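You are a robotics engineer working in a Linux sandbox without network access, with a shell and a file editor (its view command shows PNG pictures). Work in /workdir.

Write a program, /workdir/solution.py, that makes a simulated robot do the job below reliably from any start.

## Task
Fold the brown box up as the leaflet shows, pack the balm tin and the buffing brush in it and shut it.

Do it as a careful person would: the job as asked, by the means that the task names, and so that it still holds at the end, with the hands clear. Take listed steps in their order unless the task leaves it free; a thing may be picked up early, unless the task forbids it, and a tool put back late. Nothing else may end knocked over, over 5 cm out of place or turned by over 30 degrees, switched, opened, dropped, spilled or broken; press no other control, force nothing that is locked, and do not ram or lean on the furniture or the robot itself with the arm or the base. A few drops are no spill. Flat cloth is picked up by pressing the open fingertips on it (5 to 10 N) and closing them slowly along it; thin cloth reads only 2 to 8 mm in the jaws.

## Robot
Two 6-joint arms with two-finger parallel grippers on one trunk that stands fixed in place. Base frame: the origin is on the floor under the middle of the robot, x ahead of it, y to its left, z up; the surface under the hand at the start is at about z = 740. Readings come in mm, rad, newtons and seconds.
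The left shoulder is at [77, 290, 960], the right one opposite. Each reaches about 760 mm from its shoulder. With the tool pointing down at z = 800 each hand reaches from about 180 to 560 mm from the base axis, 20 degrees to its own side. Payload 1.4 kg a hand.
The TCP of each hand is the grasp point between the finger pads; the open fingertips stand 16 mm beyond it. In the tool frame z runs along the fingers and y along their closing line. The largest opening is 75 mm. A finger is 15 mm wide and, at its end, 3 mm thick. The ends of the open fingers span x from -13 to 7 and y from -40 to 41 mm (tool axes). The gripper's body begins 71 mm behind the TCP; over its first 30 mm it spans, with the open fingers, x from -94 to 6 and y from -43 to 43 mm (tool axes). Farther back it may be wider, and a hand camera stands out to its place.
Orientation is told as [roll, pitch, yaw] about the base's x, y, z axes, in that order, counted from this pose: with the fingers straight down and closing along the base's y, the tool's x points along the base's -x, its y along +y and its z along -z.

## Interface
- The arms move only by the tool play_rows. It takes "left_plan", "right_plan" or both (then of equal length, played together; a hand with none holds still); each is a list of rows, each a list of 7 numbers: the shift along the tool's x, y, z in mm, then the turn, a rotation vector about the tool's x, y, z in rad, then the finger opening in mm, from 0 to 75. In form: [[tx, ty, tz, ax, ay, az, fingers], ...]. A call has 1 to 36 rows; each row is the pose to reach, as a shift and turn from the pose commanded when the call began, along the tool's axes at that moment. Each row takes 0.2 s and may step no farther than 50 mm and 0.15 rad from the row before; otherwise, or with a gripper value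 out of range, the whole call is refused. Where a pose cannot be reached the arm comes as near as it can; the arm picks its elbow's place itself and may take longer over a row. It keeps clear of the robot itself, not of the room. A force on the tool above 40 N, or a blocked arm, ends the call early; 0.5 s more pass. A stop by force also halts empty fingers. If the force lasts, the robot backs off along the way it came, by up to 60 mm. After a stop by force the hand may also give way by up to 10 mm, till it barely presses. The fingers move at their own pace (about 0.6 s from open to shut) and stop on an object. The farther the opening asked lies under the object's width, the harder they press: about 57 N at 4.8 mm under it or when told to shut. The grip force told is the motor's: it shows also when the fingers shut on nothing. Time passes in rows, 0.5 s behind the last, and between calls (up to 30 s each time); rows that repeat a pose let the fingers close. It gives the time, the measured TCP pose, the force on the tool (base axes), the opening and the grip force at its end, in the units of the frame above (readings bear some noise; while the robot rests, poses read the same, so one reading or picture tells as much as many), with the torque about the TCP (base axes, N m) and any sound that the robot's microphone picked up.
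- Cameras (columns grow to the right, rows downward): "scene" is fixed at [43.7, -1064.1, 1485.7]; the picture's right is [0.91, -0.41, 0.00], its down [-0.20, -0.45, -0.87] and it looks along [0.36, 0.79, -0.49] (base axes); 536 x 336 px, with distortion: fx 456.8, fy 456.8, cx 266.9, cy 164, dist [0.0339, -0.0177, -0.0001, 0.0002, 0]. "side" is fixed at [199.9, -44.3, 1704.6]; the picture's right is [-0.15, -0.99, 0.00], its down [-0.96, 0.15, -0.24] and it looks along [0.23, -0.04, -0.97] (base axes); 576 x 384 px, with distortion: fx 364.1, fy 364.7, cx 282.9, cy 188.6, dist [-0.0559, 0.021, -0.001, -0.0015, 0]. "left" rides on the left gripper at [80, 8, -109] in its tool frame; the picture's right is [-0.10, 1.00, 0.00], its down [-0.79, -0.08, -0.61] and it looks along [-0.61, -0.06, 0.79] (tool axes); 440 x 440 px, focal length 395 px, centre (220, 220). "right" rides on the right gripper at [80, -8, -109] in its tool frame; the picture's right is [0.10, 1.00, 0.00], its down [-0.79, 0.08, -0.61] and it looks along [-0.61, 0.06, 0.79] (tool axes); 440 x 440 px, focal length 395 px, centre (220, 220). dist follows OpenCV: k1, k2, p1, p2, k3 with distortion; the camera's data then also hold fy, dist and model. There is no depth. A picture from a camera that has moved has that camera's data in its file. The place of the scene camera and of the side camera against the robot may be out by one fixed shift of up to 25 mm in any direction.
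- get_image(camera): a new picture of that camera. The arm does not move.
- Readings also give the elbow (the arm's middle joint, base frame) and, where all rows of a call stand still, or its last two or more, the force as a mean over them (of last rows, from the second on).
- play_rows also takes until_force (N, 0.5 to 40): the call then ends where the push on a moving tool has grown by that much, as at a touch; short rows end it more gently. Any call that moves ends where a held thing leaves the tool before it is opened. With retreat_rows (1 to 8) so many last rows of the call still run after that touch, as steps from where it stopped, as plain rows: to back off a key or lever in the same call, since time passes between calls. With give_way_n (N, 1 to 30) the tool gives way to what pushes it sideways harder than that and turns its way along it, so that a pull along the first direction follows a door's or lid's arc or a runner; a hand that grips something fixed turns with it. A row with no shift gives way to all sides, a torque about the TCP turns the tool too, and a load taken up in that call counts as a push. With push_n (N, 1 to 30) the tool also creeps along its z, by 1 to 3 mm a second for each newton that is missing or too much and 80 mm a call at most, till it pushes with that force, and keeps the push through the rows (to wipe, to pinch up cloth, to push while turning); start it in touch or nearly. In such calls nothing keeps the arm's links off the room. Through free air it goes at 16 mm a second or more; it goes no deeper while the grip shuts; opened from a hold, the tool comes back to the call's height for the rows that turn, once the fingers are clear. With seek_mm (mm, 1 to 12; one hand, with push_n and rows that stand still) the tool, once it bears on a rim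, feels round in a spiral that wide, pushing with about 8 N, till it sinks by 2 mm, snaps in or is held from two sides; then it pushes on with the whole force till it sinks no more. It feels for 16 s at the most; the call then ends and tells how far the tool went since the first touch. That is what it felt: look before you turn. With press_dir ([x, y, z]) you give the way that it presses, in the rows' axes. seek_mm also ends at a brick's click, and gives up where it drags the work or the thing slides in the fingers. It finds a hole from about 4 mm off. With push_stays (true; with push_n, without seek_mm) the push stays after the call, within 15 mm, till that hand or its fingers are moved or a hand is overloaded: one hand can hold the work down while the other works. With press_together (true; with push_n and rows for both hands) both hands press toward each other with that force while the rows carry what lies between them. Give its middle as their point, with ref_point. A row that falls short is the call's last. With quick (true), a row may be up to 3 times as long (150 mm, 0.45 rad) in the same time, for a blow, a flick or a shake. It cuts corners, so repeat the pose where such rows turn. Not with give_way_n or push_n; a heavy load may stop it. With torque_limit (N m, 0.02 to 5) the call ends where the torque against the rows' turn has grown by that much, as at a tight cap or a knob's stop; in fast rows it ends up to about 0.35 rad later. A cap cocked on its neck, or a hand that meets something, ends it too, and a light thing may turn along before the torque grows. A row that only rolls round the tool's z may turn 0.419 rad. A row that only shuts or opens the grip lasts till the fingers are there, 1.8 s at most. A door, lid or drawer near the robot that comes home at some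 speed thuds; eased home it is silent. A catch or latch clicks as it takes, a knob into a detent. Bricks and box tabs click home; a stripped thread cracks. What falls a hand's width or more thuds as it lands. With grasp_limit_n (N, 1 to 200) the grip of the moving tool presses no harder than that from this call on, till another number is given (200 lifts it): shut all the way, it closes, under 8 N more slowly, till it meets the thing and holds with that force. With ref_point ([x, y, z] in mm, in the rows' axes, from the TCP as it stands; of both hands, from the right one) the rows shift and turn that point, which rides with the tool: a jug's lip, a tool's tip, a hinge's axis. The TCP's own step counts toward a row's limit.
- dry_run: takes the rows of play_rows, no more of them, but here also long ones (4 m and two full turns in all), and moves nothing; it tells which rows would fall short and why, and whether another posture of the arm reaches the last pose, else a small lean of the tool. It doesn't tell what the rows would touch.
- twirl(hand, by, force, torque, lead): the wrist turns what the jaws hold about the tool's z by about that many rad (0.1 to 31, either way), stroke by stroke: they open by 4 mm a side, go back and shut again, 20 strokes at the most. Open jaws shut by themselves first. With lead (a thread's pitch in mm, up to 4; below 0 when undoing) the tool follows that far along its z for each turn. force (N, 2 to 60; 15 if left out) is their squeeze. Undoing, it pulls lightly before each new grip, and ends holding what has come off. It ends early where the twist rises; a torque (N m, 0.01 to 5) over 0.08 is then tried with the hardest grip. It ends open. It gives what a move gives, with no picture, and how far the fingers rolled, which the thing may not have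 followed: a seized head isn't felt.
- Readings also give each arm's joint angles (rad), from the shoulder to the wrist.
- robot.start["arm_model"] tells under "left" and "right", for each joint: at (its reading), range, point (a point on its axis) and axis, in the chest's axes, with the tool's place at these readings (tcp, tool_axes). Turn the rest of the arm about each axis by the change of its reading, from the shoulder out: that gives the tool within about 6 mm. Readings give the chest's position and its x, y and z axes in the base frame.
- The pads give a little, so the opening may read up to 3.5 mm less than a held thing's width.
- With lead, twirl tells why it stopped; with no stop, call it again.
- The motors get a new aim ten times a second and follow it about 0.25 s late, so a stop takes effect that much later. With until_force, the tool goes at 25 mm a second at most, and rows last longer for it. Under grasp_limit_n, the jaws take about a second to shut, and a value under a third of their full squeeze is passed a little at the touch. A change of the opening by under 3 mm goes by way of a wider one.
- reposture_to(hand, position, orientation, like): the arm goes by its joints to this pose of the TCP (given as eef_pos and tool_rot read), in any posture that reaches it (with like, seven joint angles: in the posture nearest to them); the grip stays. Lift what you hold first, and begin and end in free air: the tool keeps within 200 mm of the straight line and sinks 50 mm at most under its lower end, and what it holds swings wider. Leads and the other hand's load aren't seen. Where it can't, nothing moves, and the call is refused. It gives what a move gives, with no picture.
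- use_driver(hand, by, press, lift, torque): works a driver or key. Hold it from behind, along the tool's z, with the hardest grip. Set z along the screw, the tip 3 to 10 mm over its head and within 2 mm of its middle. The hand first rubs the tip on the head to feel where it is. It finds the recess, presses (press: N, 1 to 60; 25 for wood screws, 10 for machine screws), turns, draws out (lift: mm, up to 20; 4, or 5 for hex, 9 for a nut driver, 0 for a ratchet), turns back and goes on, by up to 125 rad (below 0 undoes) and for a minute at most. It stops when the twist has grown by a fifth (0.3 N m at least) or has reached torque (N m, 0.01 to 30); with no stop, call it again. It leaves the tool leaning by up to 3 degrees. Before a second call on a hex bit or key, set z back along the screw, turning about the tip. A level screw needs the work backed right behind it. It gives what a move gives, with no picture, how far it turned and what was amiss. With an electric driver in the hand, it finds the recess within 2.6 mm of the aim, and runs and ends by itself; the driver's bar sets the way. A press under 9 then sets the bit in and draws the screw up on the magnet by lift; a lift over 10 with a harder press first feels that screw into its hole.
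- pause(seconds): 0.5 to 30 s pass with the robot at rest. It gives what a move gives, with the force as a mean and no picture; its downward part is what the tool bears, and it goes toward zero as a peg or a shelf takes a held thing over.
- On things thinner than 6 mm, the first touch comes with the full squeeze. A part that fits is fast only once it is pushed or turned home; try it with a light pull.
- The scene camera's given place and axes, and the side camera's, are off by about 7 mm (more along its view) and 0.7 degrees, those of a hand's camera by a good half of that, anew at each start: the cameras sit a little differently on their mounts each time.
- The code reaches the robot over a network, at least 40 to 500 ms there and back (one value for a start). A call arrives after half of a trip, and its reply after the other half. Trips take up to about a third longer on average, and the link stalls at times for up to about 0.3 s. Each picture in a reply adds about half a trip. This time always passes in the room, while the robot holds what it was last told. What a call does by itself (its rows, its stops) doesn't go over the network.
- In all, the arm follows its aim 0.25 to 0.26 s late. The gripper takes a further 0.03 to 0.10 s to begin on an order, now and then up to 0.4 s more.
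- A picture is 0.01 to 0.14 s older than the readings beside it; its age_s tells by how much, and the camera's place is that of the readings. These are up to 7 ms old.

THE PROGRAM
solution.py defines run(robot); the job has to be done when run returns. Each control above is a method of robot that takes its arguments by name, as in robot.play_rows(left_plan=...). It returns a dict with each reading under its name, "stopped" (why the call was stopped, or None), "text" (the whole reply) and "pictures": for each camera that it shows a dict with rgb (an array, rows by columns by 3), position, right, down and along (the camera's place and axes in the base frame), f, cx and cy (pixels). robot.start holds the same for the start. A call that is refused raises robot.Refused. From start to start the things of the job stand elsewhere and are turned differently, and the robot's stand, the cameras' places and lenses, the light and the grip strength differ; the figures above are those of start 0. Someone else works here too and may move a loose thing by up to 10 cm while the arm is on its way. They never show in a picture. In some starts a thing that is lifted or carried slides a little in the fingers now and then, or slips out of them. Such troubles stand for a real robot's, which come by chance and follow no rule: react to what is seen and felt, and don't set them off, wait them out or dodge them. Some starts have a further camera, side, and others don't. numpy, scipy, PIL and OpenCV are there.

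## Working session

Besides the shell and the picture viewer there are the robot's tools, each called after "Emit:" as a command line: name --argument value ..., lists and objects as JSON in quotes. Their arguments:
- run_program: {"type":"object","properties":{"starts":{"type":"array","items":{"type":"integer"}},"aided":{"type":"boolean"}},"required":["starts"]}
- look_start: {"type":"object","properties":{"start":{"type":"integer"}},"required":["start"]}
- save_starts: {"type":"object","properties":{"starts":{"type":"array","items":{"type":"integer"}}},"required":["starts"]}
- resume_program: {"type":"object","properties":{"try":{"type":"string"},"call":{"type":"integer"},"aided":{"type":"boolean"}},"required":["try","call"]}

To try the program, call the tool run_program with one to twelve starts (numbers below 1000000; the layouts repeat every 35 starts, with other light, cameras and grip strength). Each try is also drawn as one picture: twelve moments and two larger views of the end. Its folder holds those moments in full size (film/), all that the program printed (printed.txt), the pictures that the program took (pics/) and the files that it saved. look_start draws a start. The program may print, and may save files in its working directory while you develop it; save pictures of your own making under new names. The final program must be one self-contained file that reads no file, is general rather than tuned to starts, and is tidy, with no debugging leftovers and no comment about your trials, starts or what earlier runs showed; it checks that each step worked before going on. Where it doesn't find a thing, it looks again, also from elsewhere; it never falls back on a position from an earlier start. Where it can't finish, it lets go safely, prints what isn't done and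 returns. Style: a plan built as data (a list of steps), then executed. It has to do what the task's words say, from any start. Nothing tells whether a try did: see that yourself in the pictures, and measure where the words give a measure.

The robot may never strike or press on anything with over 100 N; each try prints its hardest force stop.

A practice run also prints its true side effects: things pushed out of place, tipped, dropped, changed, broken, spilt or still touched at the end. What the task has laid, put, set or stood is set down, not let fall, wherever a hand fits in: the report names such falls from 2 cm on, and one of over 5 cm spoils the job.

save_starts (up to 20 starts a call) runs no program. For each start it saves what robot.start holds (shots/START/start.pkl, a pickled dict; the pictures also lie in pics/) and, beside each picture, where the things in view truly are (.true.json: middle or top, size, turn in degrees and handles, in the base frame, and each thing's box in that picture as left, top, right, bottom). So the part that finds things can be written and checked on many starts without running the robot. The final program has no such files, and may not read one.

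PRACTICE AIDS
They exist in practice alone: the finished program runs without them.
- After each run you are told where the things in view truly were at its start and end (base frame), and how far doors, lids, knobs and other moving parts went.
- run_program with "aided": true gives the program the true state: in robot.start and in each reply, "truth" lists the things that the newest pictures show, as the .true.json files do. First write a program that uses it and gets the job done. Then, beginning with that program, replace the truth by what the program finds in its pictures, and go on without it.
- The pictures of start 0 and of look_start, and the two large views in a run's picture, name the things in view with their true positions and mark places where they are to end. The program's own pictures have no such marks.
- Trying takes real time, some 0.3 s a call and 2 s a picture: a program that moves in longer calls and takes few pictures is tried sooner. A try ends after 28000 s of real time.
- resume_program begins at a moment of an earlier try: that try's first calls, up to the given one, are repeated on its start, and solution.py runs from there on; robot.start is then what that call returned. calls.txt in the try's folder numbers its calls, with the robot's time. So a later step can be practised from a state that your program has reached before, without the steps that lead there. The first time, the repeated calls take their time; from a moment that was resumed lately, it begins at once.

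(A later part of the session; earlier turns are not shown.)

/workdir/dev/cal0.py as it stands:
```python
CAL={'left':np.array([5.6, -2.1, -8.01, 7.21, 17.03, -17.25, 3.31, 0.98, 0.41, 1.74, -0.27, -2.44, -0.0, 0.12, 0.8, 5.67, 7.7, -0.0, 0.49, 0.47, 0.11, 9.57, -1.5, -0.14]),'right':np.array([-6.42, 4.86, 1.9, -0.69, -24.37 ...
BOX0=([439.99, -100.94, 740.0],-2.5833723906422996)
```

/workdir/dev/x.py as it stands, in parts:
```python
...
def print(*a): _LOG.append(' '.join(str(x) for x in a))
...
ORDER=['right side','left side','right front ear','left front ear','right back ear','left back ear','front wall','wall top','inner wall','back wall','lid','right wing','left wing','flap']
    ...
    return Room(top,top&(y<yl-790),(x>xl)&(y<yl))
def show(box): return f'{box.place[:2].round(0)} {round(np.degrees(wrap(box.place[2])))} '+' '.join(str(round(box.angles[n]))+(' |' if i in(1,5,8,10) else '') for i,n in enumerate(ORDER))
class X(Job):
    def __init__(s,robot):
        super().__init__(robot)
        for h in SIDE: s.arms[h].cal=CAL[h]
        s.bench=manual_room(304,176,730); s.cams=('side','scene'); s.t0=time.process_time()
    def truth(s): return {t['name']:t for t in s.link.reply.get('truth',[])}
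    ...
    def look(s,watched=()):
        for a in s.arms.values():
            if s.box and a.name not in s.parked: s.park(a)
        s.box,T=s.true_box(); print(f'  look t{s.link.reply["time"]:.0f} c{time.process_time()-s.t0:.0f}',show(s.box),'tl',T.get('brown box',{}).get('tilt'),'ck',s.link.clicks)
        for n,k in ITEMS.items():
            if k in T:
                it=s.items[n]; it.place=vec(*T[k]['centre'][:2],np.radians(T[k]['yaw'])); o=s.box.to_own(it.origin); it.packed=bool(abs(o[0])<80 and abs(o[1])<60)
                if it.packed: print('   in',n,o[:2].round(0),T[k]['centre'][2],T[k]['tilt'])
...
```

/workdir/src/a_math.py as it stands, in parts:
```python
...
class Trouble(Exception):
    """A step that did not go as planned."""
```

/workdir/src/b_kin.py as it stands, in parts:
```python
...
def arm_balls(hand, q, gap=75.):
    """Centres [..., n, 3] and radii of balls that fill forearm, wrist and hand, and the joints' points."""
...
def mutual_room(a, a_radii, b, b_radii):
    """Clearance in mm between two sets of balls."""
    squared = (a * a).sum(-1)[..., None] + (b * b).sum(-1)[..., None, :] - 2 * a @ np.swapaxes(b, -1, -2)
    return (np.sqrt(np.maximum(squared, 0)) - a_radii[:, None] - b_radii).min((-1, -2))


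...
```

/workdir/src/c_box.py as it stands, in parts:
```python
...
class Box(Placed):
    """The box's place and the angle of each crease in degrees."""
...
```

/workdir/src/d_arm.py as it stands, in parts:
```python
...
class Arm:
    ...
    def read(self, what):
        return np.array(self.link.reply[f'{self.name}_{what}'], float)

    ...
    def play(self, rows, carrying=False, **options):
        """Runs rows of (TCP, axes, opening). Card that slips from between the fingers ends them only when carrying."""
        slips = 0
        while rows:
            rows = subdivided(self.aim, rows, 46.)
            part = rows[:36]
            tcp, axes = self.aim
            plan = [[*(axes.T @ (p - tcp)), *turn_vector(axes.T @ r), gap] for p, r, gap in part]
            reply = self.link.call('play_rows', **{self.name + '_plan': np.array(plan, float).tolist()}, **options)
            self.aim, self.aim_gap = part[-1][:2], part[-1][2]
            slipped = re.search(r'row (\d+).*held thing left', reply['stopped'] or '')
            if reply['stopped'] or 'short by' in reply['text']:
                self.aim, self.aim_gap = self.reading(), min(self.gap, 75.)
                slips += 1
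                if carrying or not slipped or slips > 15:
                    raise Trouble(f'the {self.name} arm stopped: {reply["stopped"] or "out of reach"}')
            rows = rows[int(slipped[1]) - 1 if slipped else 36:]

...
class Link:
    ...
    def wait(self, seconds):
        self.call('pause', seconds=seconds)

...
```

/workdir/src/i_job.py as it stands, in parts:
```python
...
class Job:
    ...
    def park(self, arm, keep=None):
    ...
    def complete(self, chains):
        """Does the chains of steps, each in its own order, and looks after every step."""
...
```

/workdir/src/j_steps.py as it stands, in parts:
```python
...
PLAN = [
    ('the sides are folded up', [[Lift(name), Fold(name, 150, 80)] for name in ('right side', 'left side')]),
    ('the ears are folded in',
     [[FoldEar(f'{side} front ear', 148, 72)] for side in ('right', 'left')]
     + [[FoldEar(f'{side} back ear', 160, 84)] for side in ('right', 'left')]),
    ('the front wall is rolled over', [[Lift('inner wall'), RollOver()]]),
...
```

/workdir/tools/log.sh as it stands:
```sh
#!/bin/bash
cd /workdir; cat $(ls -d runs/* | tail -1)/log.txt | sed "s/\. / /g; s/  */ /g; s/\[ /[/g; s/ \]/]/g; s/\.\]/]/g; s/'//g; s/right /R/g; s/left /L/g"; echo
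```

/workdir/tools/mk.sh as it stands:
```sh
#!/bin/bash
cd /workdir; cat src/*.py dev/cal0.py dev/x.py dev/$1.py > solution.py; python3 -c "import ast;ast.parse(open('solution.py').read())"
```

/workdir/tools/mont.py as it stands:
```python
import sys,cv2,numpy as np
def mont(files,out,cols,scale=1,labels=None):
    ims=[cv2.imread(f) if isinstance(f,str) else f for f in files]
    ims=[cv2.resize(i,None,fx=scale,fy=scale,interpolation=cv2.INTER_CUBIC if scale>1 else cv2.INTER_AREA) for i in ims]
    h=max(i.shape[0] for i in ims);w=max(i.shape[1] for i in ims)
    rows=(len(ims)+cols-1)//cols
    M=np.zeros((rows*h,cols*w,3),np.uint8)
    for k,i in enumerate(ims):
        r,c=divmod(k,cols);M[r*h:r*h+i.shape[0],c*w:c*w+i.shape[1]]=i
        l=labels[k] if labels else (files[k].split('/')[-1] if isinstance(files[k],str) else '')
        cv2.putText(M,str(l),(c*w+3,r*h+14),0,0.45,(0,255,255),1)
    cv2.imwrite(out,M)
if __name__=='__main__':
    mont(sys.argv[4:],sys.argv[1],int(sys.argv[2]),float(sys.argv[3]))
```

```bash
cd /workdir && tools/log.sh | cut -c1-200; cat runs/059_start0/calls.txt | tail -58 | head -24 | tr '\n' ';'
```

```text
 look t253 c0 [431 -144] -135 86 0 | -11 0 95 0 | 0 0 0 | 0 0 | 0 0 0 tl 0 ck 0
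lift the Lside off the table Rscore [0.98 0.98] call 3
While about to lift the Lside off the table: the Rarm stopped: stopped in row 9 (Rhand): the force on the tool passed its limit at 48 N (the readings are from after the stop); the commanded pose is no
 look t280 c0 [437 -143] -134 86 0 | -11 0 95 0 | 0 0 0 | 0 0 | 0 0 0 tl 0 ck 0
lift the Lside off the table Rscore [1 0.96] call 14
While about to lift the Lside off the table: the Rarm stopped: stopped in row 10 (Rhand): the force on the tool passed its limit at 45 N (the readings are from after the stop); the commanded pose is n
 look t306 c1 [443 -140] -133 86 0 | -11 0 95 0 | 0 0 0 | 0 0 | 0 0 0 tl 0 ck 0
lift the Lside off the table Rscore [1 0.96] call 25
While about to lift the Lside off the table: the Rarm stopped: stopped in row 9 (Rhand): the force on the tool passed its limit at 45 N (the readings are from after the stop); the commanded pose is no
 look t332 c1 [448 -137] -132 86 0 | -11 0 95 0 | 0 0 0 | 0 0 | 0 0 0 tl 0 ck 0
lift the Lside off the table Rscore [1 0.9] call 36
While about to lift the Lside off the table: the Rarm stopped: stopped in row 9 (Rhand): the force on the tool passed its limit at 40 N (the readings are from after the stop); the commanded pose is no
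 look t359 c1 [460 -138] -130 86 0 | -11 0 94 0 | 0 0 0 | 0 0 | 0 0 0 tl 0 ck 0
lift the Lside off the table Rscore [1 0.86] call 47
While about to lift the Lside off the table: the Rarm stopped: stopped in row 18 (Rhand): the force on the tool passed its limit at 46 N (the readings are from after the stop); the commanded pose is n
 look t388 c1 [473 -124] -133 86 0 | -11 0 94 0 | 0 0 0 | 0 0 | 0 0 0 tl 0 ck 0
Trouble(it did not manage to lift the Lside off the table) [(run, 1650), (main, 1656), (complete, 1207)] []
97 253.0 s get_image;98 253.3 s get_image;99 254.4 s play_rows;100 258.8 s play_rows;101 260.3 s play_rows;102 261.6 s play_rows;103 263.9 s play_rows;104 269.7 s play_rows;105 272.1 s play_rows;106 273.6 s play_rows;107 275.5 s play_rows;108 279.9 s play_rows;109 280.0 s get_image;110 280.3 s get_image;111 284.9 s play_rows;112 286.4 s play_rows;113 287.7 s play_rows;114 290.0 s play_rows;115 295.9 s play_rows;116 298.4 s play_rows;117 299.9 s play_rows;118 301.8 s play_rows;119 306.2 s play_rows;120 306.4 s get_image;
```

View /workdir/runs/059_start0/film.png

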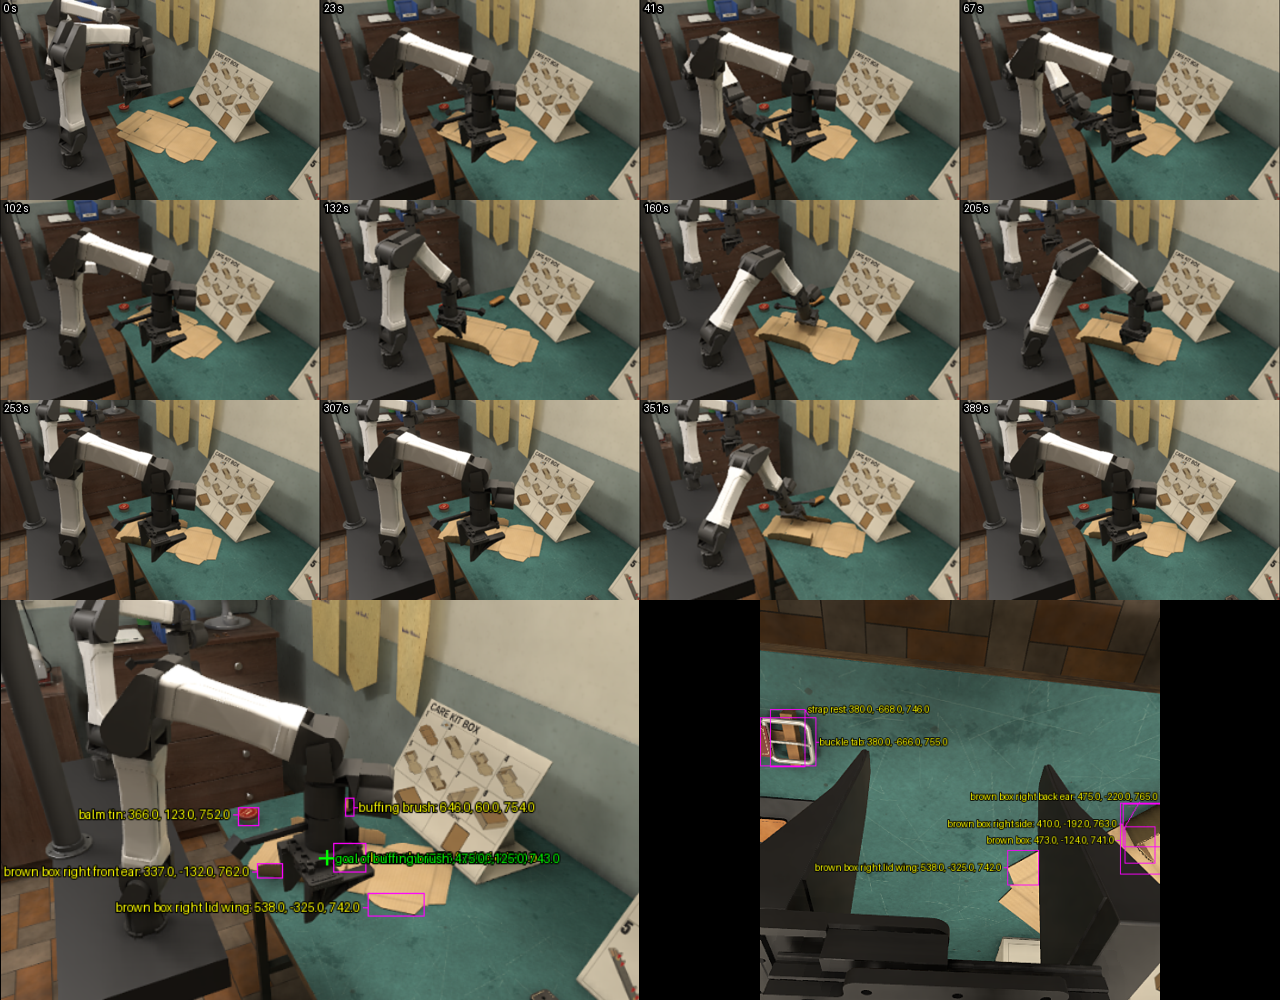

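```bash
cd /workdir && python3 - <<'E'
s=open('dev/x.py').read()
s=s.replace("s.cams=('side','scene')","s.cams=('side','scene','left','right')")
s=s.replace("""        for a in s.arms.values():
            if s.box and a.name not in s.parked: s.park(a)
""","")
s=s.replace("def show(box)","def known(*a): return Box((0,0,0),dict(zip(ORDER,a)))\ndef show(box)")
open('dev/x.py','w').write(s)
E
cat > dev/e48.py <<'E'
def main(j,L,R):
    j.box=known(86,90,-11,0,95,0); j.look(); j.once=1
    for title,chains in PLAN:
        if 'packed' not in title: j.complete(chains)
    j.link.wait(20); j.look()
E
tools/mk.sh e48
```

```text
(no output)
```

Emit:
resume_program --try "058_start0" --call 96 --aided true

```text
start 0: the program ran to its end; ended at 669 s after 209 calls; force stops 1, the hardest at 50 N; side effects: kit box flap is still touched; picture: runs/060_start0/film.png
truly, at the start (base frame, mm): brown box middle [440.0, -101.0, 741.0], turned -148.0 degrees; balm tin middle [366.0, 123.0, 752.0], turned 37.0 degrees; brown box inside top [441.0, -103.0, 743.0], turned -148.0 degrees; buffing brush middle [637.0, 54.0, 754.0], turned 19.0 degrees; brown box right side middle [344.0, -161.0, 741.0], turned to 0.0 degrees (shut 90.0, open 0.0); brown box right front ear middle [294.0, -81.0, 741.0], turned to -0.0 degrees (shut 90.0, open 0.0); brown box inner wall middle [364.0, 19.0, 741.0], turned to 0.0 degrees (shut 90.0, open 0.0); brown box wall top middle [377.0, -1.0, 741.0], turned to -0.0 degrees (shut 90.0, open 0.0); brown box right back ear middle [394.0, -240.0, 741.0], turned to 0.0 degrees (shut 90.0, open 0.0); brown box front wall middle [391.0, -22.0, 741.0], turned to -0.0 degrees (shut 90.0, open 0.0); brown box left front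 ear middle [485.0, 39.0, 741.0], turned to -0.0 degrees (shut 90.0, open 0.0); brown box back wall middle [490.0, -180.0, 741.0], turned to -0.0 degrees (shut 90.0, open 0.0); brown box right lid wing middle [450.0, -312.0, 741.0], turned to 0.0 degrees (shut 90.0, open 0.0); brown box lid middle [536.0, -255.0, 741.0], turned to 0.0 degrees (shut 90.0, open 0.0); brown box left side middle [536.0, -41.0, 741.0], turned to 0.0 degrees (shut 90.0, open 0.0); brown box left back ear middle [585.0, -120.0, 741.0], turned to 0.0 degrees (shut 90.0, open 0.0)
truly, at the end (base frame, mm): brown box middle [429.0, -473.0, 741.0], turned -29.0 degrees; balm tin middle [366.0, 123.0, 752.0], turned 37.0 degrees; brown box inside top [429.0, -472.0, 743.0], turned -29.0 degrees; buffing brush middle [646.0, 60.0, 754.0], turned 23.0 degrees; brown box left lid wing middle [412.0, -292.0, 822.0], turned to 0.7 degrees (shut 90.0, open 0.0); brown box lid flap middle [528.0, -297.0, 883.0], turned to 0.2 degrees (shut 90.0, open 0.0); brown box lid middle [501.0, -344.0, 820.0], turned to 7.5 degrees (shut 90.0, open 0.0); brown box left back ear middle [402.0, -382.0, 764.0], turned to 94.5 degrees (shut 90.0, open 0.0); brown box back wall middle [472.0, -397.0, 756.0], turned to 41.4 degrees (shut 90.0, open 0.0); brown box left side middle [348.0, -428.0, 763.0], turned to 88.3 degrees (shut 90.0, open 0.0); brown box right lid wing middle [592.0, -393.0, 822.0], turned to 0.3 degrees (shut 90.0, open 0.0); brown box right back ear middle [520.0, -449.0, 764.0], turned to 94.7 degrees (shut 90.0, open 0.0); brown box wall top middle [395.0, -533.0, 785.0], turned to 74.5 degrees (shut 90.0, open 0.0); brown box inner wall middle [397.0, -530.0, 765.0], turned to 104.2 degrees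 (shut 90.0, open 0.0); brown box front wall middle [393.0, -536.0, 763.0], turned to 89.6 degrees (shut 90.0, open 0.0); brown box right side middle [509.0, -518.0, 763.0], turned to 88.3 degrees (shut 90.0, open 0.0)
truly, parts that move: brown box right side turns from 90 (shut) to 0 (open) degrees: 0 at the start, 0 to 92.3 on the way, 88.3 at the end; brown box right front ear turns from 90 (shut) to 0 (open) degrees: -0 at the start, -12.1 to 142.9 on the way, 89.2 at the end; brown box inner wall turns from 90 (shut) to 0 (open) degrees: 0 at the start, -0.6 to 112.1 on the way, 104.2 at the end; brown box wall top turns from 90 (shut) to 0 (open) degrees: -0 at the start, -0 to 89.3 on the way, 74.5 at the end; brown box right back ear turns from 90 (shut) to 0 (open) degrees: 0 at the start, 0 to 123.4 on the way, 94.7 at the end; brown box front wall turns from 90 (shut) to 0 (open) degrees: -0 at the start, -1.4 to 90.4 on the way, 89.6 at the end; brown box left front ear turns from 90 (shut) to 0 (open) degrees: -0 at the start, -5.7 to 146.9 on the way, 89.2 at the end; brown box back wall turns from 90 (shut) to 0 (open) degrees: -0 at the start, -0.9 to 91.9 on the way, 41.4 at the end
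ERR
```

```bash
cd /workdir && tools/log.sh | cut -c1-180
```

```text
 look t253 c0 [431 -144] -135 86 90 | -11 0 95 0 | 0 0 0 | 0 0 | 0 0 0 tl 0 ck 0
fold the Lfront ear Rscore [0.38 0.26] call 5
 look t300 c3 [430 -139] -135 86 85 | -11 87 95 -6 | 0 1 0 | 0 0 | 0 0 0 tl 0 ck 0
slide RRside to [405 -239] -15 goal [405 -239] -15 cost 1049 of 1463
 look t334 c9 [402 -238] -17 85 85 | -11 87 95 -6 | 0 1 0 | 0 0 | 0 0 0 tl 0 ck 0
fold the Rfront ear Rscore [1 1] call 35
 look t376 c11 [402 -238] -17 84 85 | 85 87 95 -6 | 0 1 0 | 0 0 | 0 0 0 tl 0 ck 0
fold the Lback ear Rscore [0.95 0.83] call 54
 look t423 c12 [402 -237] -16 84 86 | 85 87 95 95 | 0 1 0 | 0 0 | 0 0 0 tl 0 ck 0
lift the inner wall off the table Rscore [1 0.96] call 73
 look t453 c13 [413 -221] -17 88 86 | 90 87 94 94 | 0 6 -1 | 0 0 | 0 0 0 tl 0 ck 0
lift the inner wall off the table Rscore [1 0.96] call 86
 look t478 c13 [417 -205] -16 87 85 | 84 86 94 94 | 0 11 7 | 0 0 | 0 0 0 tl 0 ck 0
slide RLside to [417 -230] -36 goal [417 -230] -36 cost 649 of 1733
 look t498 c17 [421 -226] -34 87 85 | 84 86 94 94 | 1 11 7 | 0 0 | 0 0 0 tl 0 ck 0
roll the front wall over till its tabs click Rscore [0.56 0.3] call 110
While about to roll the front wall over till its tabs click: the Larm stopped: out of reach.
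While letting go, the Rarm stopped: out of reach.
 look t541 c18 [418 -231] -35 89 89 | 89 89 94 94 | 86 80 57 | 0 0 | 0 0 0 tl 0 ck 0
roll the front wall over till its tabs click Rscore [0.68 0.33] call 126
While about to roll the front wall over till its tabs click: the Larm stopped: stopped in row 2 (Lhand): the force on the tool passed its limit at 50 N (the readings are from after
While letting go, the Larm stopped: out of reach.
 look t565 c19 [402 -284] -12 88 88 | 89 89 101 101 | 90 73 106 | 91 25 | 0 0 0 tl 12 ck 0
lift the Rwing off the table Rscore [1 0.9] call 138
While about to lift the Rwing off the table: there is no free way for the Rhand.
 look t575 c19 [416 -283] -22 88 88 | 89 89 95 95 | 90 73 105 | 45 9 | 0 1 0 tl 0 ck 0
slide RLside to [416 -458] -12 goal [416 -458] -12 cost 700 of 3507
 look t594 c22 [423 -459] -12 88 88 | 89 89 95 95 | 90 74 105 | 44 9 | 0 1 0 tl 0 ck 0
lift the Lwing off the table Rscore [1 0.96] call 155
 look t622 c22 [428 -473] -29 88 88 | 89 89 95 94 | 90 74 104 | 37 8 | 0 1 0 tl 0 ck 0
slide RLside to [503 -473] 11 goal [503 -473] 11 cost 675 of 3159
While about to lift the Rwing off the table: there is no free way for the Rhand.
 look t629 c25 [428 -473] -29 88 88 | 89 89 95 94 | 90 74 104 | 41 8 | 0 1 0 tl 0 ck 0
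slide RLside to [503 -473] 11 goal [503 -473] 11 cost 675 of 3312
While about to lift the Rwing off the table: there is no free way for the Rhand.
While letting go, a place is out of the Rarms reach.
 look t635 c29 [428 -473] -29 88 88 | 89 89 95 94 | 90 74 104 | 41 8 | 0 1 0 tl 0 ck 0
slide RLside to [428 -448] 31 goal [428 -448] 31 cost 675 of 3263
While about to lift the Rwing off the table: there is no free way for the Rhand.
While letting go, a place is out of the Rarms reach.
 look t640 c32 [428 -473] -29 88 88 | 89 89 95 94 | 90 74 104 | 41 8 | 0 1 0 tl 0 ck 0
slide RLside to [428 -448] 31 goal [428 -448] 31 cost 675 of 3263
While about to lift the Rwing off the table: there is no free way for the Rhand.
While letting go, a place is out of the Rarms reach.
 look t646 c35 [428 -473] -29 88 88 | 89 89 95 94 | 90 74 104 | 41 8 | 0 1 0 tl 0 ck 0
slide RLside to [428 -423] 31 goal [428 -423] 31 cost 700 of 3261
While about to lift the Rwing off the table: there is no free way for the Rhand.
While letting go, a place is out of the Rarms reach.
 look t652 c38 [428 -473] -29 88 88 | 89 89 95 94 | 90 74 104 | 41 8 | 0 1 0 tl 0 ck 0
slide RLside to [428 -448] 31 goal [428 -448] 31 cost 675 of 3261
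While about to lift the Rwing off the table: there is no free way for the Rhand.
While letting go, a place is out of the Rarms reach.
 look t657 c41 [428 -473] -29 88 88 | 89 89 95 94 | 90 74 104 | 41 8 | 0 1 0 tl 0 ck 0
slide RLside to [428 -448] 31 goal [428 -448] 31 cost 675 of 3276
While about to lift the Rwing off the table: there is no free way for the Rhand.
While letting go, a place is out of the Rarms reach.
 look t662 c44 [429 -473] -29 88 88 | 89 89 95 94 | 90 74 104 | 41 8 | 0 1 0 tl 0 ck 0
slide RLside to [429 -448] 31 goal [429 -448] 31 cost 675 of 3247
While about to lift the Rwing off the table: there is no free way for the Rhand.
While letting go, a place is out of the Rarms reach.
 look t668 c48 [429 -473] -29 88 88 | 89 89 95 94 | 90 74 104 | 41 8 | 0 1 0 tl 0 ck 0
Trouble(it did not manage to lift the Rwing off the table) [(run, 1649), (main, 1655), (complete, 1207)] []
```

```bash
cd /workdir && sed -n 201,222p runs/060_start0/calls.txt | tr '\n' ';'; python3 - <<'E'
s=open('src/d_arm.py').read()
s=s.replace("""                    raise Trouble(f'the {self.name} arm stopped: {reply["stopped"] or "out of reach"}')
""","""                    why = reply['stopped'] or re.search('.*short by.*', reply['text'])[0]
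                    raise Trouble(f'the {self.name} arm stopped ({why})')
""")
open('src/d_arm.py','w').write(s)
E
cat > dev/e48.py <<'E'
def main(j,L,R):
    j.box=known(87,85,84,86,94,94,1,11,7); j.look(); j.once=1
    def stop(): raise SystemError('trouble')
    j.free_hands=stop
    try:
        for title,chains in PLAN:
            if 'packed' not in title: j.complete(chains)
    except SystemError as e:
        print(e,'q',L.q,R.q,'apart',mutual_room(*arm_balls('left',L.q,round(L.gap))[:2],*arm_balls('right',R.q,round(R.gap))[:2])); j.look(); return
    j.link.wait(20); j.look()
E
tools/mk.sh e48
```

```text
201 496.4 s play_rows;202 497.9 s play_rows;203 498.1 s get_image;204 498.4 s get_image;205 498.7 s get_image;206 498.9 s get_image;207 503.8 s play_rows;208 509.1 s play_rows;209 511.1 s play_rows;210 512.3 s play_rows;211 514.6 s play_rows;212 516.2 s play_rows;213 524.1 s play_rows;214 530.7 s play_rows;215 532.2 s play_rows;216 534.1 s play_rows;217 538.2 s play_rows;218 539.7 s play_rows;219 540.6 s play_rows;220 540.7 s get_image;221 541.0 s get_image;222 547.8 s play_rows;
```

Emit:
resume_program --try "060_start0" --call 202 --aided true

```text
start 0: the program ran to its end; ended at 548 s after 24 calls; force stops 0; side effects: kit box front is still touched; kit box roll is still touched; kit box inner is still touched; picture: runs/061_start0/film.png
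truly, at the start (base frame, mm): brown box middle [440.0, -101.0, 741.0], turned -148.0 degrees; balm tin middle [366.0, 123.0, 752.0], turned 37.0 degrees; brown box inside top [441.0, -103.0, 743.0], turned -148.0 degrees; buffing brush middle [637.0, 54.0, 754.0], turned 19.0 degrees; brown box right side middle [344.0, -161.0, 741.0], turned to 0.0 degrees (shut 90.0, open 0.0); brown box right front ear middle [294.0, -81.0, 741.0], turned to -0.0 degrees (shut 90.0, open 0.0); brown box inner wall middle [364.0, 19.0, 741.0], turned to 0.0 degrees (shut 90.0, open 0.0); brown box wall top middle [377.0, -1.0, 741.0], turned to -0.0 degrees (shut 90.0, open 0.0); brown box right back ear middle [394.0, -240.0, 741.0], turned to 0.0 degrees (shut 90.0, open 0.0); brown box front wall middle [391.0, -22.0, 741.0], turned to -0.0 degrees (shut 90.0, open 0.0); brown box left front ear middle [485.0, 39.0, 741.0], turned to -0.0 degrees (shut 90.0, open 0.0); brown box back wall middle [490.0, -180.0, 741.0], turned to -0.0 degrees (shut 90.0, open 0.0); brown box right lid wing middle [450.0, -312.0, 741.0], turned to 0.0 degrees (shut 90.0, open 0.0); brown box lid middle [536.0, -255.0, 741.0], turned to 0.0 degrees (shut 90.0, open 0.0); brown box left side middle [536.0, -41.0, 741.0], turned to 0.0 degrees (shut 90.0, open 0.0); brown box left back ear middle [585.0, -120.0, 741.0], turned to 0.0 degrees (shut 90.0, open 0.0)
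truly, at the end (base frame, mm): brown box middle [422.0, -227.0, 741.0], turned -34.0 degrees; balm tin middle [366.0, 123.0, 752.0], turned 37.0 degrees; brown box inside top [423.0, -225.0, 743.0], turned -34.0 degrees; buffing brush middle [646.0, 60.0, 754.0], turned 23.0 degrees; brown box wall top middle [383.0, -284.0, 784.0], turned to 92.3 degrees (shut 90.0, open 0.0); brown box inner wall middle [389.0, -275.0, 765.0], turned to 67.5 degrees (shut 90.0, open 0.0); brown box front wall middle [381.0, -286.0, 763.0], turned to 88.5 degrees (shut 90.0, open 0.0); brown box left side middle [346.0, -175.0, 763.0], turned to 89.3 degrees (shut 90.0, open 0.0); brown box right side middle [498.0, -278.0, 763.0], turned to 89.3 degrees (shut 90.0, open 0.0); brown box left back ear middle [404.0, -134.0, 763.0], turned to 94.1 degrees (shut 90.0, open 0.0); brown box right back ear middle [515.0, -210.0, 763.0], turned to 94.2 degrees (shut 90.0, open 0.0); brown box back wall middle [474.0, -150.0, 742.0], turned to 0.2 degrees (shut 90.0, open 0.0); brown box lid middle [524.0, -77.0, 742.0], turned to -0.2 degrees (shut 90.0, open 0.0); brown box left lid wing middle [440.0, -17.0, 742.0], turned to 0.2 degrees (shut 90.0, open 0.0); brown box right lid wing middle [611.0, -133.0, 742.0], turned to 0.3 degrees (shut 90.0, open 0.0); brown box lid flap middle [571.0, -8.0, 742.0], turned to 0.3 degrees (shut 90.0, open 0.0)
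truly, parts that move: brown box right side turns from 90 (shut) to 0 (open) degrees: 0 at the start, 0 to 92.3 on the way, 89.3 at the end; brown box right front ear turns from 90 (shut) to 0 (open) degrees: -0 at the start, -12.1 to 142.9 on the way, 89.5 at the end; brown box inner wall turns from 90 (shut) to 0 (open) degrees: 0 at the start, -0.6 to 69.4 on the way, 67.5 at the end; brown box wall top turns from 90 (shut) to 0 (open) degrees: -0 at the start, -0 to 92.4 on the way, 92.3 at the end; brown box right back ear turns from 90 (shut) to 0 (open) degrees: 0 at the start, 0 to 94.9 on the way, 94.2 at the end; brown box front wall turns from 90 (shut) to 0 (open) degrees: -0 at the start, -1.4 to 90.1 on the way, 88.5 at the end; brown box left front ear turns from 90 (shut) to 0 (open) degrees: -0 at the start, -5.7 to 146.9 on the way, 89.5 at the end; brown box back wall turns from 90 (shut) to 0 (open) degrees: -0 at the start, -0.5 to 0.6 on the way, 0.2 at the end
```

```bash
cd /workdir && tools/log.sh | cut -c1-420; ls runs/061_start0/film
```

```text
 look t498 c0 [421 -226] -34 87 85 | 84 86 94 94 | 1 11 7 | 0 0 | 0 0 0 tl 0 ck 0
roll the front wall over till its tabs click Rscore [0.56 0.3] call 5
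While about to roll the front wall over till its tabs click: play_rows was refused: 32 is not a number from 1 to 30.
trouble q [1.28 1.21 0.9 0.44 2.04 -1] [-0.09 0.82 1.56 0.95 1.47 0.46] apart 25.607253905033033
 look t548 c1 [422 -227] -34 89 89 | 90 90 94 94 | 88 92 68 | 0 0 | 0 0 0 tl 0 ck 0
00_250s.png
01_267s.png
02_298s.png
03_315s.png
04_351s.png
05_371s.png
06_414s.png
07_441s.png
08_492s.png
09_498s.png
10_548s.png
11_548s.png
```

```bash
cd /workdir && grep -l "click\|ck" runs/0[3-5]*/log.txt | tr '\n' ' '; grep -n "def roll\|def latch\|def front" -A32 old/x1.py | head -80; ls runs/061_start0/pics | tail -12
```

```text
runs/030_start0/log.txt runs/046_start0/log.txt runs/057_start0/log.txt runs/058_start0/log.txt runs/059_start0/log.txt 247_side.json
247_side.png
248_scene.json
248_scene.png
249_left.json
249_left.png
250_right.json
250_right.png
269_side.json
269_side.png
270_scene.json
270_scene.png
```

```bash
cd /workdir && for r in 036 037 038 039 040 041; do echo == $r; tail -n 12 runs/${r}_start0/log.txt | cut -c1-170; echo; done | sed "s/\. / /g; s/  */ /g" | head -90
```

```text
== 036
w8 [-54 38.] t327 tip [ -0 -48 40.] F [ 1 -0 11.] g 0.0 box [0 0.] 0 tl 0 [91, 51, 71, 84, 84, 94, 95] 
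w9 [-69 38.] t328 tip [ -1 -43 37.] F [1 8 6.] g 29.1 box [ 0 -1.] 0 tl 0 [87, 54, 87, 85, 85, 89, 89] 
w10 [-70 35.] t330 tip [ 0 -44 36.] F [-2 10 8.] g 29.1 box [ 0 -2.] -1 tl 0 [88, 54, 95, 86, 86, 89, 89] 
w11 [-69 29.] t331 tip [ 0 -47 34.] F [2 7 8.] g 23.4 box [ 0 -2.] -1 tl 0 [88, 54, 100, 86, 86, 89, 89] 
g16 t332 tip [ 1 -48 36.] F [-4 3 3.] g 15.3 box [ 0 -2.] -1 tl 0 [87, 51, 94, 86, 86, 89, 89] 
0.1
g11 t333 tip [ 1 -50 35.] F [1 4 6.] g 10.9 box [ 0 -2.] -1 tl 0 [87, 50, 92, 86, 86, 89, 89] 
0.1
g9 t335 tip [ 1 -49 34.] F [2 2 6.] g 8.9 box [ 0 -3.] -1 tl 0 [87, 49, 94, 86, 86, 89, 89] 
0.0
open t336 tip [ 1 -43 34.] F [-0 5 4.] g 29.2 box [ 1 -4.] -1 tl 0 [88, 49, 103, 86, 86, 89, 89] 
wait t342 tip [ 1 -43 34.] F [-6 7 3.] g 29.2 box [ 1 -4.] -1 tl 0 [88, 49, 103, 87, 87, 89, 89] 

== 037
best right [0.1 0 1 0 ]
w0 [-113 35.] t362 tip [ 1 -113 35.] F [-5 2 2.] g 0.0 box [0 0.] 0 tl 0 [52, 30, 71, 87, 87, 85, 85] 
w1 [-90 43.] t364 tip [ 1 -88 41.] F [ 2 -2 -0.] g 0.0 box [0 0.] 0 tl 0 [76, 30, 71, 86, 87, 88, 88] 
w2 [-75 45.] t366 tip [ -3 -77 41.] F [ 4 -5 -1.] g 0.0 box [3 3.] 2 tl 0 [90, 30, 71, 86, 86, 91, 90] 
w3 [-72 49.] t367 tip [ -8 -76 45.] F [ 3 -6 0.] g 0.0 box [5 9.] 5 tl 0 [91, 30, 71, 86, 86, 91, 90] 
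w4 [-70 52.] t369 tip [ -8 -76 45.] F [ 5 -5 4.] g 0.0 box [ 5 10.] 5 tl 0 [91, 30, 71, 86, 86, 91, 90] 
w5 [-68 51.] t370 tip [ -9 -76 44.] F [-1 -5 13.] g 0.0 box [ 5 10.] 5 tl 0 [91, 30, 71, 86, 86, 91, 90] 
w6 [-67 49.] t372 tip [-12 -76 41.] F [ 0 -7 22.] g 0.0 box [ 5 10.] 5 tl 0 [91, 30, 71, 86, 86, 91, 90] 
w7 [-67 48.] t373 tip [-13 -76 39.] F [ 0 -6 27.] g 0.0 box [ 5 10.] 5 tl 0 [91, 30, 71, 86, 86, 91, 90] 
w8 [-67 47.] t374 tip [-14 -76 37.] F [-2 -6 30.] g 0.0 box [ 5 10.] 5 tl 0 [91, 30, 71, 86, 86, 91, 90] 
up t381 tip [ -4 -80 71.] F [ 1 -1 -2.] g 0.0 box [ 5 10.] 5 tl 0 [52, 30, 71, 85, 86, 84, 84] 
 look [ 439 -292.] -3 tilt 0 85 86 | 84 84 75 76 | 52 30 71 | 0 0 | 0 0 0?

== 038
w12 [-62 56.] t339 tip [ 3 -59 62.] F [ 2 -0 -0.] g 46.1 box [ 0 -1.] 0 tl 0 [49, 59, 26, 87, 88, 84, 85] 
w13 [-62 42.] t340 tip [ 3 -59 53.] F [-0 0 5.] g 46.1 box [ 0 -1.] 0 tl 0 [44, 72, 29, 86, 88, 83, 84] 
w14 [-68 29.] t342 tip [ 3 -65 41.] F [-0 -0 6.] g 46.1 box [ 0 -1.] 0 tl 0 [27, 87, 35, 88, 88, 79, 82] 
w15 [-60 32.] t343 tip [ 3 -64 41.] F [ 0 -2 6.] g 40.4 box [ 0 -1.] 0 tl 0 [29, 88, 35, 88, 88, 84, 84] 
w16 [-63 30.] t344 tip [ 3 -66 41.] F [ 2 -1 9.] g 32.4 box [ 0 -1.] 0 tl 0 [32, 89, 36, 90, 90, 88, 89] 
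w17 [-65 28.] t345 tip [ 2 -69 40.] F [-1 -2 11.] g 24.7 box [ 0 -1.] 0 tl 0 [34, 90, 35, 90, 90, 89, 90] 
w18 [-67 26.] t347 tip [ 2 -73 40.] F [-2 -3 12.] g 16.7 box [ 0 -1.] 0 tl 0 [32, 91, 35, 91, 91, 87, 88] 
w19 [-68 24.] t348 tip [ 2 -76 38.] F [-4 -2 15.] g 13.9 box [ 0 -1.] 0 tl 0 [26, 93, 34, 91, 91, 86, 86] 
w20 [-68 24.] t349 tip [ 3 -78 37.] F [-5 -3 13.] g 11.5 box [ 0 -1.] 0 tl 0 [18, 96, 34, 91, 91, 85, 85] 
12.9
open t350 tip [ 3 -73 35.] F [-1 -2 6.] g 30.6 box [ 0 -1.] 0 tl 0 [14, 96, 35, 91, 89, 83, 83] 
wait t356 tip [ 2 -71 34.] F [-1 -3 5.] g 30.3 box [ 1 -1.] 0 tl 0 [16, 99, 36, 90, 89, 88, 88] 

== 039
w2 [-145 31.] t314 tip [ -1 -145 24.] F [ 4 -5 -4.] g 0.0 box [ 0 -1.] 0 tl 0 [8, 12, 20, 85, 88, 72, 82] 
w3 [-130 48.] t315 tip [ -1 -133 40.] F [ 3 -6 -3.] g 0.0 box [ 0 -1.] 0 tl 0 [16, 17, 28, 85, 88, 72, 82] 
w4 [-109 59.] t317 tip [ 1 -115 53.] F [ 2 -8 -0.] g 0.0 box [ 0 -1.] 0 tl 0 [28, 24, 37, 84, 88, 73, 82] 
w5 [-89 63.] t319 tip [ 1 -87 60.] F [ 4 -5 1.] g 0.0 box [ 0 -1.] 0 tl 0 [69, 15, 22, 78, 85, 84, 86] 
w6 [-77 60.] t321 tip [ 0 -74 60.] F [ 4 -5 4.] g 27.7 box [ 0 -1.] 0 tl 0 [91, 20, 27, 78, 84, 94, 100] 
w7 [-72 57.] t322 tip [ -0 -69 54.] F [ 3 -4 9.] g 27.9 box [ 0 -1.] 0 tl 0 [92, 35, 35, 78, 84, 100, 113] 
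w8 [-68 50.] t323 tip [ -1 -67 50.] F [-1 -5 19.] g 28.0 box [ 0 -1.] 0 tl 0 [92, 37, 46, 79, 84, 100, 114] 
w9 [-68 43.] t325 tip [ -4 -67 45.] F [-0 -6 28.] g 27.9 box [ 0 -1.] 0 tl 0 [92, 39, 51, 80, 84, 101, 113] 
w10 [-69 36.] t326 tip [ -5 -67 41.] F [-1 -3 35.] g 26.3 box [ 0 -1.] 0 tl 0 [92, 42, 52, 81, 84, 101, 112] 
w11 [-69 34.] t327 tip [ -5 -65 41.] F [-1 -4 33.] g 22.4 box [ 0 -1.] 0 tl 0 [92, 45, 53, 82, 84, 101, 107] 
w12 [-68 30.] t328 tip [ -5 -63 41.] F [-2 -1 34.] g 17.3 box [ 0 -1.] 0 tl 0 [92, 47, 54, 83, 84, 101, 107] 
Trouble('the right arm stopped: stopped in row 2 (right hand): the force on the tool passed its limit at 41 N (the readings are from after the stop); the commanded pose i

== 040
w7 [-77 59.] t322 tip [ -1 -72 56.] F [ 3 -2 9.] g 30.0 box [ 0 -1.] 0 tl 0 [92, 30, 35, 78, 84, 96, 103] 
w8 [-74 52.] t323 tip [ -1 -69 49.] F [-1 -0 11.] g 30.4 box [ 0 -1.] 0 tl 0 [92, 49, 37, 81, 84, 98, 103] 
w9 [-71 44.] t324 tip [ -2 -68 44.] F [-0 -3 20.] g 28.0 box [ 0 -1.] 0 tl 0 [91, 59, 42, 84, 84, 97, 97] 
w10 [-71 37.] t326 tip [ -5 -65 31.] F [0 2 6.] g 26.1 box [ 0 -1.] 0 tl 0 [87, 86, 46, 89, 89, 89, 89] 
w11 [-71 34.] t328 tip [ -4 -63 30.] F [ 4 -1 3.] g 22.2 box [ 0 -1.] 0 tl 0 [88, 92, 52, 89, 89, 90, 90] 
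w12 [-69 30.] t329 tip [ -4 -64 29.] F [-2 3 6.] g 20.1 box [ 0 -1.] 0 tl 0 [88, 96, 53, 90, 90, 90, 90] 
w13 [-68 26.] t330 tip [ -4 -65 28.] F [ 1 -3 13.] g 15.9 box [ 0 -1.] 0 tl 0 [89, 97, 60, 90, 90, 90, 90] 
w14 [-68 24.] t331 tip [ -4 -65 28.] F [ 1 -2 16.] g 14.9 box [ 0 -1.] 0 tl 0 [90, 93, 64, 90, 90, 90, 90] 
w15 [-68 24.] t332 tip [ -4 -65 28.] F [ 1 -4 16.] g 14.8 box [ 0 -1.] 0 tl 0 [90, 93, 64, 90, 90, 90, 90] 
57.1
open t334 tip [ -2 -63 24.] F [-1 1 4.] g 29.8 box [ 0 -1.] 0 tl 0 [87, 89, 52, 90, 90, 89, 89] 
wait t339 tip [ -2 -62 23.] F [-1 2 4.] g 29.8 box [ 0 -2.] 0 tl 0 [87, 89, 52, 90, 90, 89, 89] 

== 041
w10 [-71 37.] t326 tip [ -4 -65 30.] F [2 2 4.] g 26.3 box [ 0 -1.] 0 tl 0 [87, 84, 51, 88, 88, 89, 89] 
w11 [-68 31.] t328 tip [ -3 -61 27.] F [1 0 2.] g 30.4 box [ 0 -1.] 0 tl 0 [87, 92, 43, 90, 90, 89, 89] 
w12 [-65 22.] t329 tip [ -3 -60 21.] F [-3 -1 6.] g 29.9 box [ 0 -1.] 0 tl 0 [88, 96, 45, 90, 90, 90, 90] 
w13 [-64 18.] t330 tip [ -3 -61 19.] F [-2 -0 6.] g 24.7 box [ 0 -1.] 0 tl 0 [90, 97, 53, 90, 90, 90, 90] 
w14 [-66 19.] t332 tip [ -3 -63 19.] F [ 3 -1 7.] g 19.1 box [ 0 -1.] 0 tl 0 [90, 90, 69, 90, 90, 90, 90] 
w15 [-67 20.] t333 tip [ -2 -65 19.] F [-5 -3 2.] g 16.0 box [ 0 -1.] 0 tl 0 [90, 78, 86, 90, 90, 90, 90] 
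w16 [-68 20.] t344 tip [ -3 -68 21.] F [-4 1 0.] g 9.1 box [ 3 -1.] 0 tl 0 [90, 70, 110, 89, 89, 90, 90] 
w17 [-68 18.] t346 tip [ -3 -68 20.] F [-2 0 9.] g 9.0 box [ 3 -1.] 0 tl 0 [90, 69, 110, 89, 89, 90, 90] 
w18 [-68 15.] t354 tip [ -3 -68 18.] F [-4 -0 6.] g 9.2 box [3 0.] 0 tl 0 [90, 71, 110, 88, 88, 90, 90] 
9.8
open t357 tip [ -3 -65 19.] F [1 1 2.] g 30.3 box [ 3 -3.] 0 tl 0 [87, 67, 86, 88, 88, 89, 89] 
wait t362 tip [ -3 -64 19.] F [-0 1 1.] g 30.3 box [ 4 -4.] 0 tl 0 [87, 67, 85, 88, 88, 89, 89] 
```

```bash
cd /workdir && ls -t runs/061_start0/pics/*.png | head -4; python3 tools/mont.py v/a.png 3 1 runs/061_start0/pics/27[12]_*.png runs/061_start0/film/10_548s.png
```

```text
runs/061_start0/pics/247_side.png
runs/061_start0/pics/248_scene.png
runs/061_start0/pics/249_left.png
runs/061_start0/pics/250_right.png[ WARN:0@0.015] global loadsave.cpp:275 findDecoder imread_('runs/061_start0/pics/27[12]_*.png'): can't open/read file: check file path/integrity
Traceback (most recent call last):
  File "/workdir/tools/mont.py", line 14, in <module>
    mont(sys.argv[4:],sys.argv[1],int(sys.argv[2]),float(sys.argv[3]))
    ~~~~^^^^^^^^^^^^^^^^^^^^^^^^^^^^^^^^^^^^^^^^^^^^^^^^^^^^^^^^^^^^^^
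  File "/workdir/tools/mont.py", line 4, in mont
    ims=[cv2.resize(i,None,fx=scale,fy=scale,interpolation=cv2.INTER_CUBIC if scale>1 else cv2.INTER_AREA) for i in ims]
         ~~~~~~~~~~^^^^^^^^^^^^^^^^^^^^^^^^^^^^^^^^^^^^^^^^^^^^^^^^^^^^^^^^^^^^^^^^^^^^^^^^^^^^^^^^^^^^^^^
cv2.error: OpenCV(4.12.0) /io/opencv/modules/imgproc/src/resize.cpp:4208: error: (-215:Assertion failed) !ssize.empty() in function 'resize'
```

View /workdir/v/a.png

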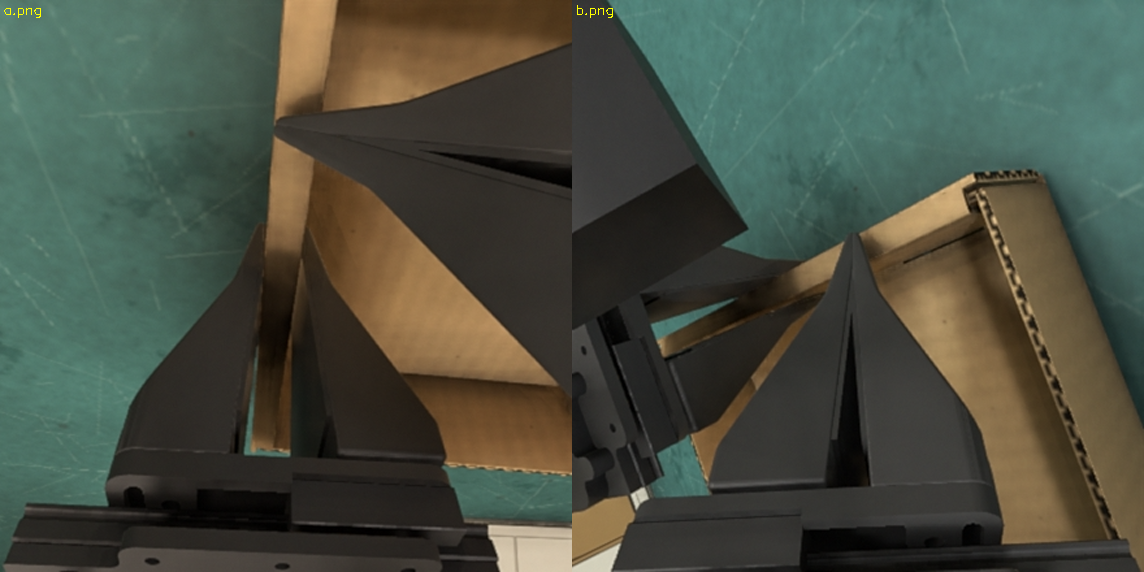

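```bash
cd /workdir && python3 tools/mont.py v/a.png 2 1.2 runs/061_start0/pics/249_left.png runs/061_start0/pics/250_right.png; for r in 042 043 044 045 046; do echo == $r; grep -v "^w[0-9] " runs/${r}_start0/log.txt | cut -c1-150; echo; done | sed "s/\. / /g; s/  */ /g" | head -70
```

```text
== 042
112]
right_contact_force: [-2.3, 0.4, 9.8]
right_torque: [-0.35, 0.05, 0.09]
right_finger_gap: 9.0
right_grip_force: 45.5
right_joint angles: [-0.159, 0.613, 0.0, 1.873, 0.482, 1.583, -0.047]
right_elbow: [229.1, -327.9, 1174.7]
right joints allow a turn about the tool's z of: [2.094, -2.094]
chest position: [-0.0, -0.0, 960.1]
chest axes: [[1.0, 0.0, 0.0001], [0.0, 1.0, 0.0], [-0.0001, 0.0, 1.0]]
the right arm stopped: stopped in row 2 (right hand): the held thing left the tool; the commanded pose is now the measured one
g10 t347 tip [ -3 -66 20.] F [0 0 1.] g 13.7 box [ 0 -1.] 0 tl 0 [89, 70, 101, 88, 88, 90, 90] 
2.6
g11 t349 tip [ -3 -69 20.] F [-0 0 1.] g 8.7 box [-0 1.] 0 tl 0 [90, 70, 110, 88, 88, 90, 90] 
45.2
g12 t351 tip [ -4 -66 20.] F [-1 1 2.] g 15.7 box [ 0 -1.] 1 tl 0 [89, 70, 98, 88, 88, 90, 90] 
1.6
g13 t353 tip [ -3 -68 21.] F [-0 -0 2.] g 13.1 box [1 0.] 0 tl 0 [89, 70, 102, 88, 88, 90, 90] 
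2.6
g14 t354 tip [ -4 -67 21.] F [-4 -1 1.] g 12.3 box [0 0.] 1 tl 0 [89, 71, 102, 88, 88, 90, 90] 
10.2
g10 t356 tip [ -3 -68 21.] F [ 1 0 -1.] g 10.3 box [-0 1.] 1 tl 0 [90, 70, 107, 88, 88, 90, 90] 
10.3
g0 t357 tip [ -3 -69 20.] F [-3 1 0.] g 8.2 box [1 2.] 0 tl 0 [90, 71, 109, 88, 88, 90, 90] 
57.2

== 043
 look [ 437 -294.] -8 tilt 0 88 88 | 0? 0? 74 77 | 90 71 109 | 0 0 | 0 0 0
(np.float64(0.15628828636745587), -80, 60, 45) [[-0.77 -0.47 0.43]
 [-0.6 0.29 -0.75]
 [ 0.22 -0.84 -0.5 ]]
f0 t366 tip [-78 -66 55.] F [-4 6 3.] g 0.0 box [-1 -1.] 0 tl 0 [90, 71, 110, 88, 88, None, None] 
f8 t369 tip [-81 -65 47.] F [-3 6 10.] g 0.0 box [ 0 -1.] 0 tl 0 [90, 71, 110, 88, 88, None, None] 
f16 t372 tip [-81 -62 41.] F [-3 5 19.] g 0.0 box [ 0 -1.] 0 tl 0 [90, 71, 110, 88, 90, None, None] 
f22 t374 tip [-81 -60 34.] F [-3 4 25.] g 0.0 box [ 0 -2.] 0 tl 0 [90, 71, 110, 88, 92, None, None] 
f28 t376 tip [-82 -58 28.] F [-0 -1 26.] g 0.0 box [ 0 -2.] 0 tl 0 [90, 71, 110, 88, 92, None, None] 
Trouble('the left arm stopped: stopped in row 6 (left hand): the force on the tool passed its limit at 40 N (the readings are from after the stop); th

== 044
 look [ 437 -294.] -8 tilt 0 88 88 | 0? 0? 74 77 | 90 71 109 | 0 0 | 0 0 0
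 look [ 491 -303.] -7 tilt 1 88 88 | 0? 90 74 77 | 90 70 110 | -1 0 | 0 0 0
moved t370 tip [ -3 -68 22.] F [ 2 -1 3.] g 8.5 box [0 0.] 0 tl 1 [90, 70, 110, 88, 88, None, 90] 
(np.float64(-9.015), -45, 15, 90) [[-0 -0.97 -0.26]
 [-1 0 0 ]
 [ 0 0.26 -0.97]]
Trouble("a place is out of the left arm's reach") [('run', 787), ('main', 823), ('travel', 649), ('posture', 404)] []

== 045
 look [ 474 -305.] -2 tilt 0 88 88 | 0? 0? 74 53 | 90 70 110 | 0 0 | 0 0 0
moved t366 tip [ -1 -68 22.] F [ 0 -2 3.] g 8.7 box [0 0.] 0 tl 0 [90, 70, 110, 88, 88, None, None] 
 look [ 478 -304.] -6 tilt 0 88 88 | 0? 0? 74 65 | 90 70 111 | 0 0 | 0 0 0
 look [ 437 -224.] -5 tilt 0 88 88 | 0? 0? 74 65 | 90 69 111 | 0 0 | 0 0 0
(np.float64(-0.04058008327408983), -55, 40, 60) [[-0.56 -0.76 0.32]
 [-0.76 0.32 -0.56]
 [ 0.32 -0.56 -0.77]]
f0 t379 tip [-51 -68 54.] F [-5 6 2.] g 0.0 box [0 0.] -1 tl 0 [90, 69, 111, 88, 88, None, None] 
f8 t381 tip [-53 -68 48.] F [-2 3 12.] g 0.0 box [0 0.] -1 tl 0 [90, 69, 111, 88, 88, None, None] 
f16 t384 tip [-57 -67 43.] F [-6 8 23.] g 0.0 box [ 1 -2.] -1 tl 0 [90, 70, 110, 88, 88, None, None] 
f22 t386 tip [-58 -65 35.] F [-5 9 26.] g 0.0 box [ 1 -3.] -2 tl 0 [90, 70, 110, 88, 88, None, None] 
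f28 t388 tip [-59 -64 30.] F [-7 10 32.] g 0.0 box [ 1 -3.] -2 tl 0 [90, 70, 110, 88, 88, None, None] 
f33 t390 tip [-60 -63 27.] F [-7 9 38.] g 0.0 box [ 1 -3.] -2 tl 0 [90, 71, 109, 88, 88, None, None] 
up t392 tip [-52 -63 62.] F [-1 -0 -3.] g 0.0 box [ 2 -1.] -2 tl 0 [90, 70, 110, 88, 88, None, None] 
open t393 tip [ -1 -61 22.] F [-1 -1 1.] g 30.9 box [ 1 -4.] -1 tl 0 [86, 66, 82, 88, 88, None, None] 
wait t399 tip [ -1 -61 22.] F [-1 0 1.] g 30.9 box [ 1 -4.] -1 tl 0 [86, 66, 81, 88, 88, None, None] 

== 046
light t380 tip [ -1 -68 22.] F [ 5 -0 2.] g 8.8 box [-0 2.] 0 tl 0 [90, 70, 110, 88, 88, None, None] 
12.5
f8 t383 tip [-55 -69 48.] F [-0 2 12.] g 0.0 box [-0 1.] 0 tl 1 [90, 71, 109, 88, 88, None, None] 
```

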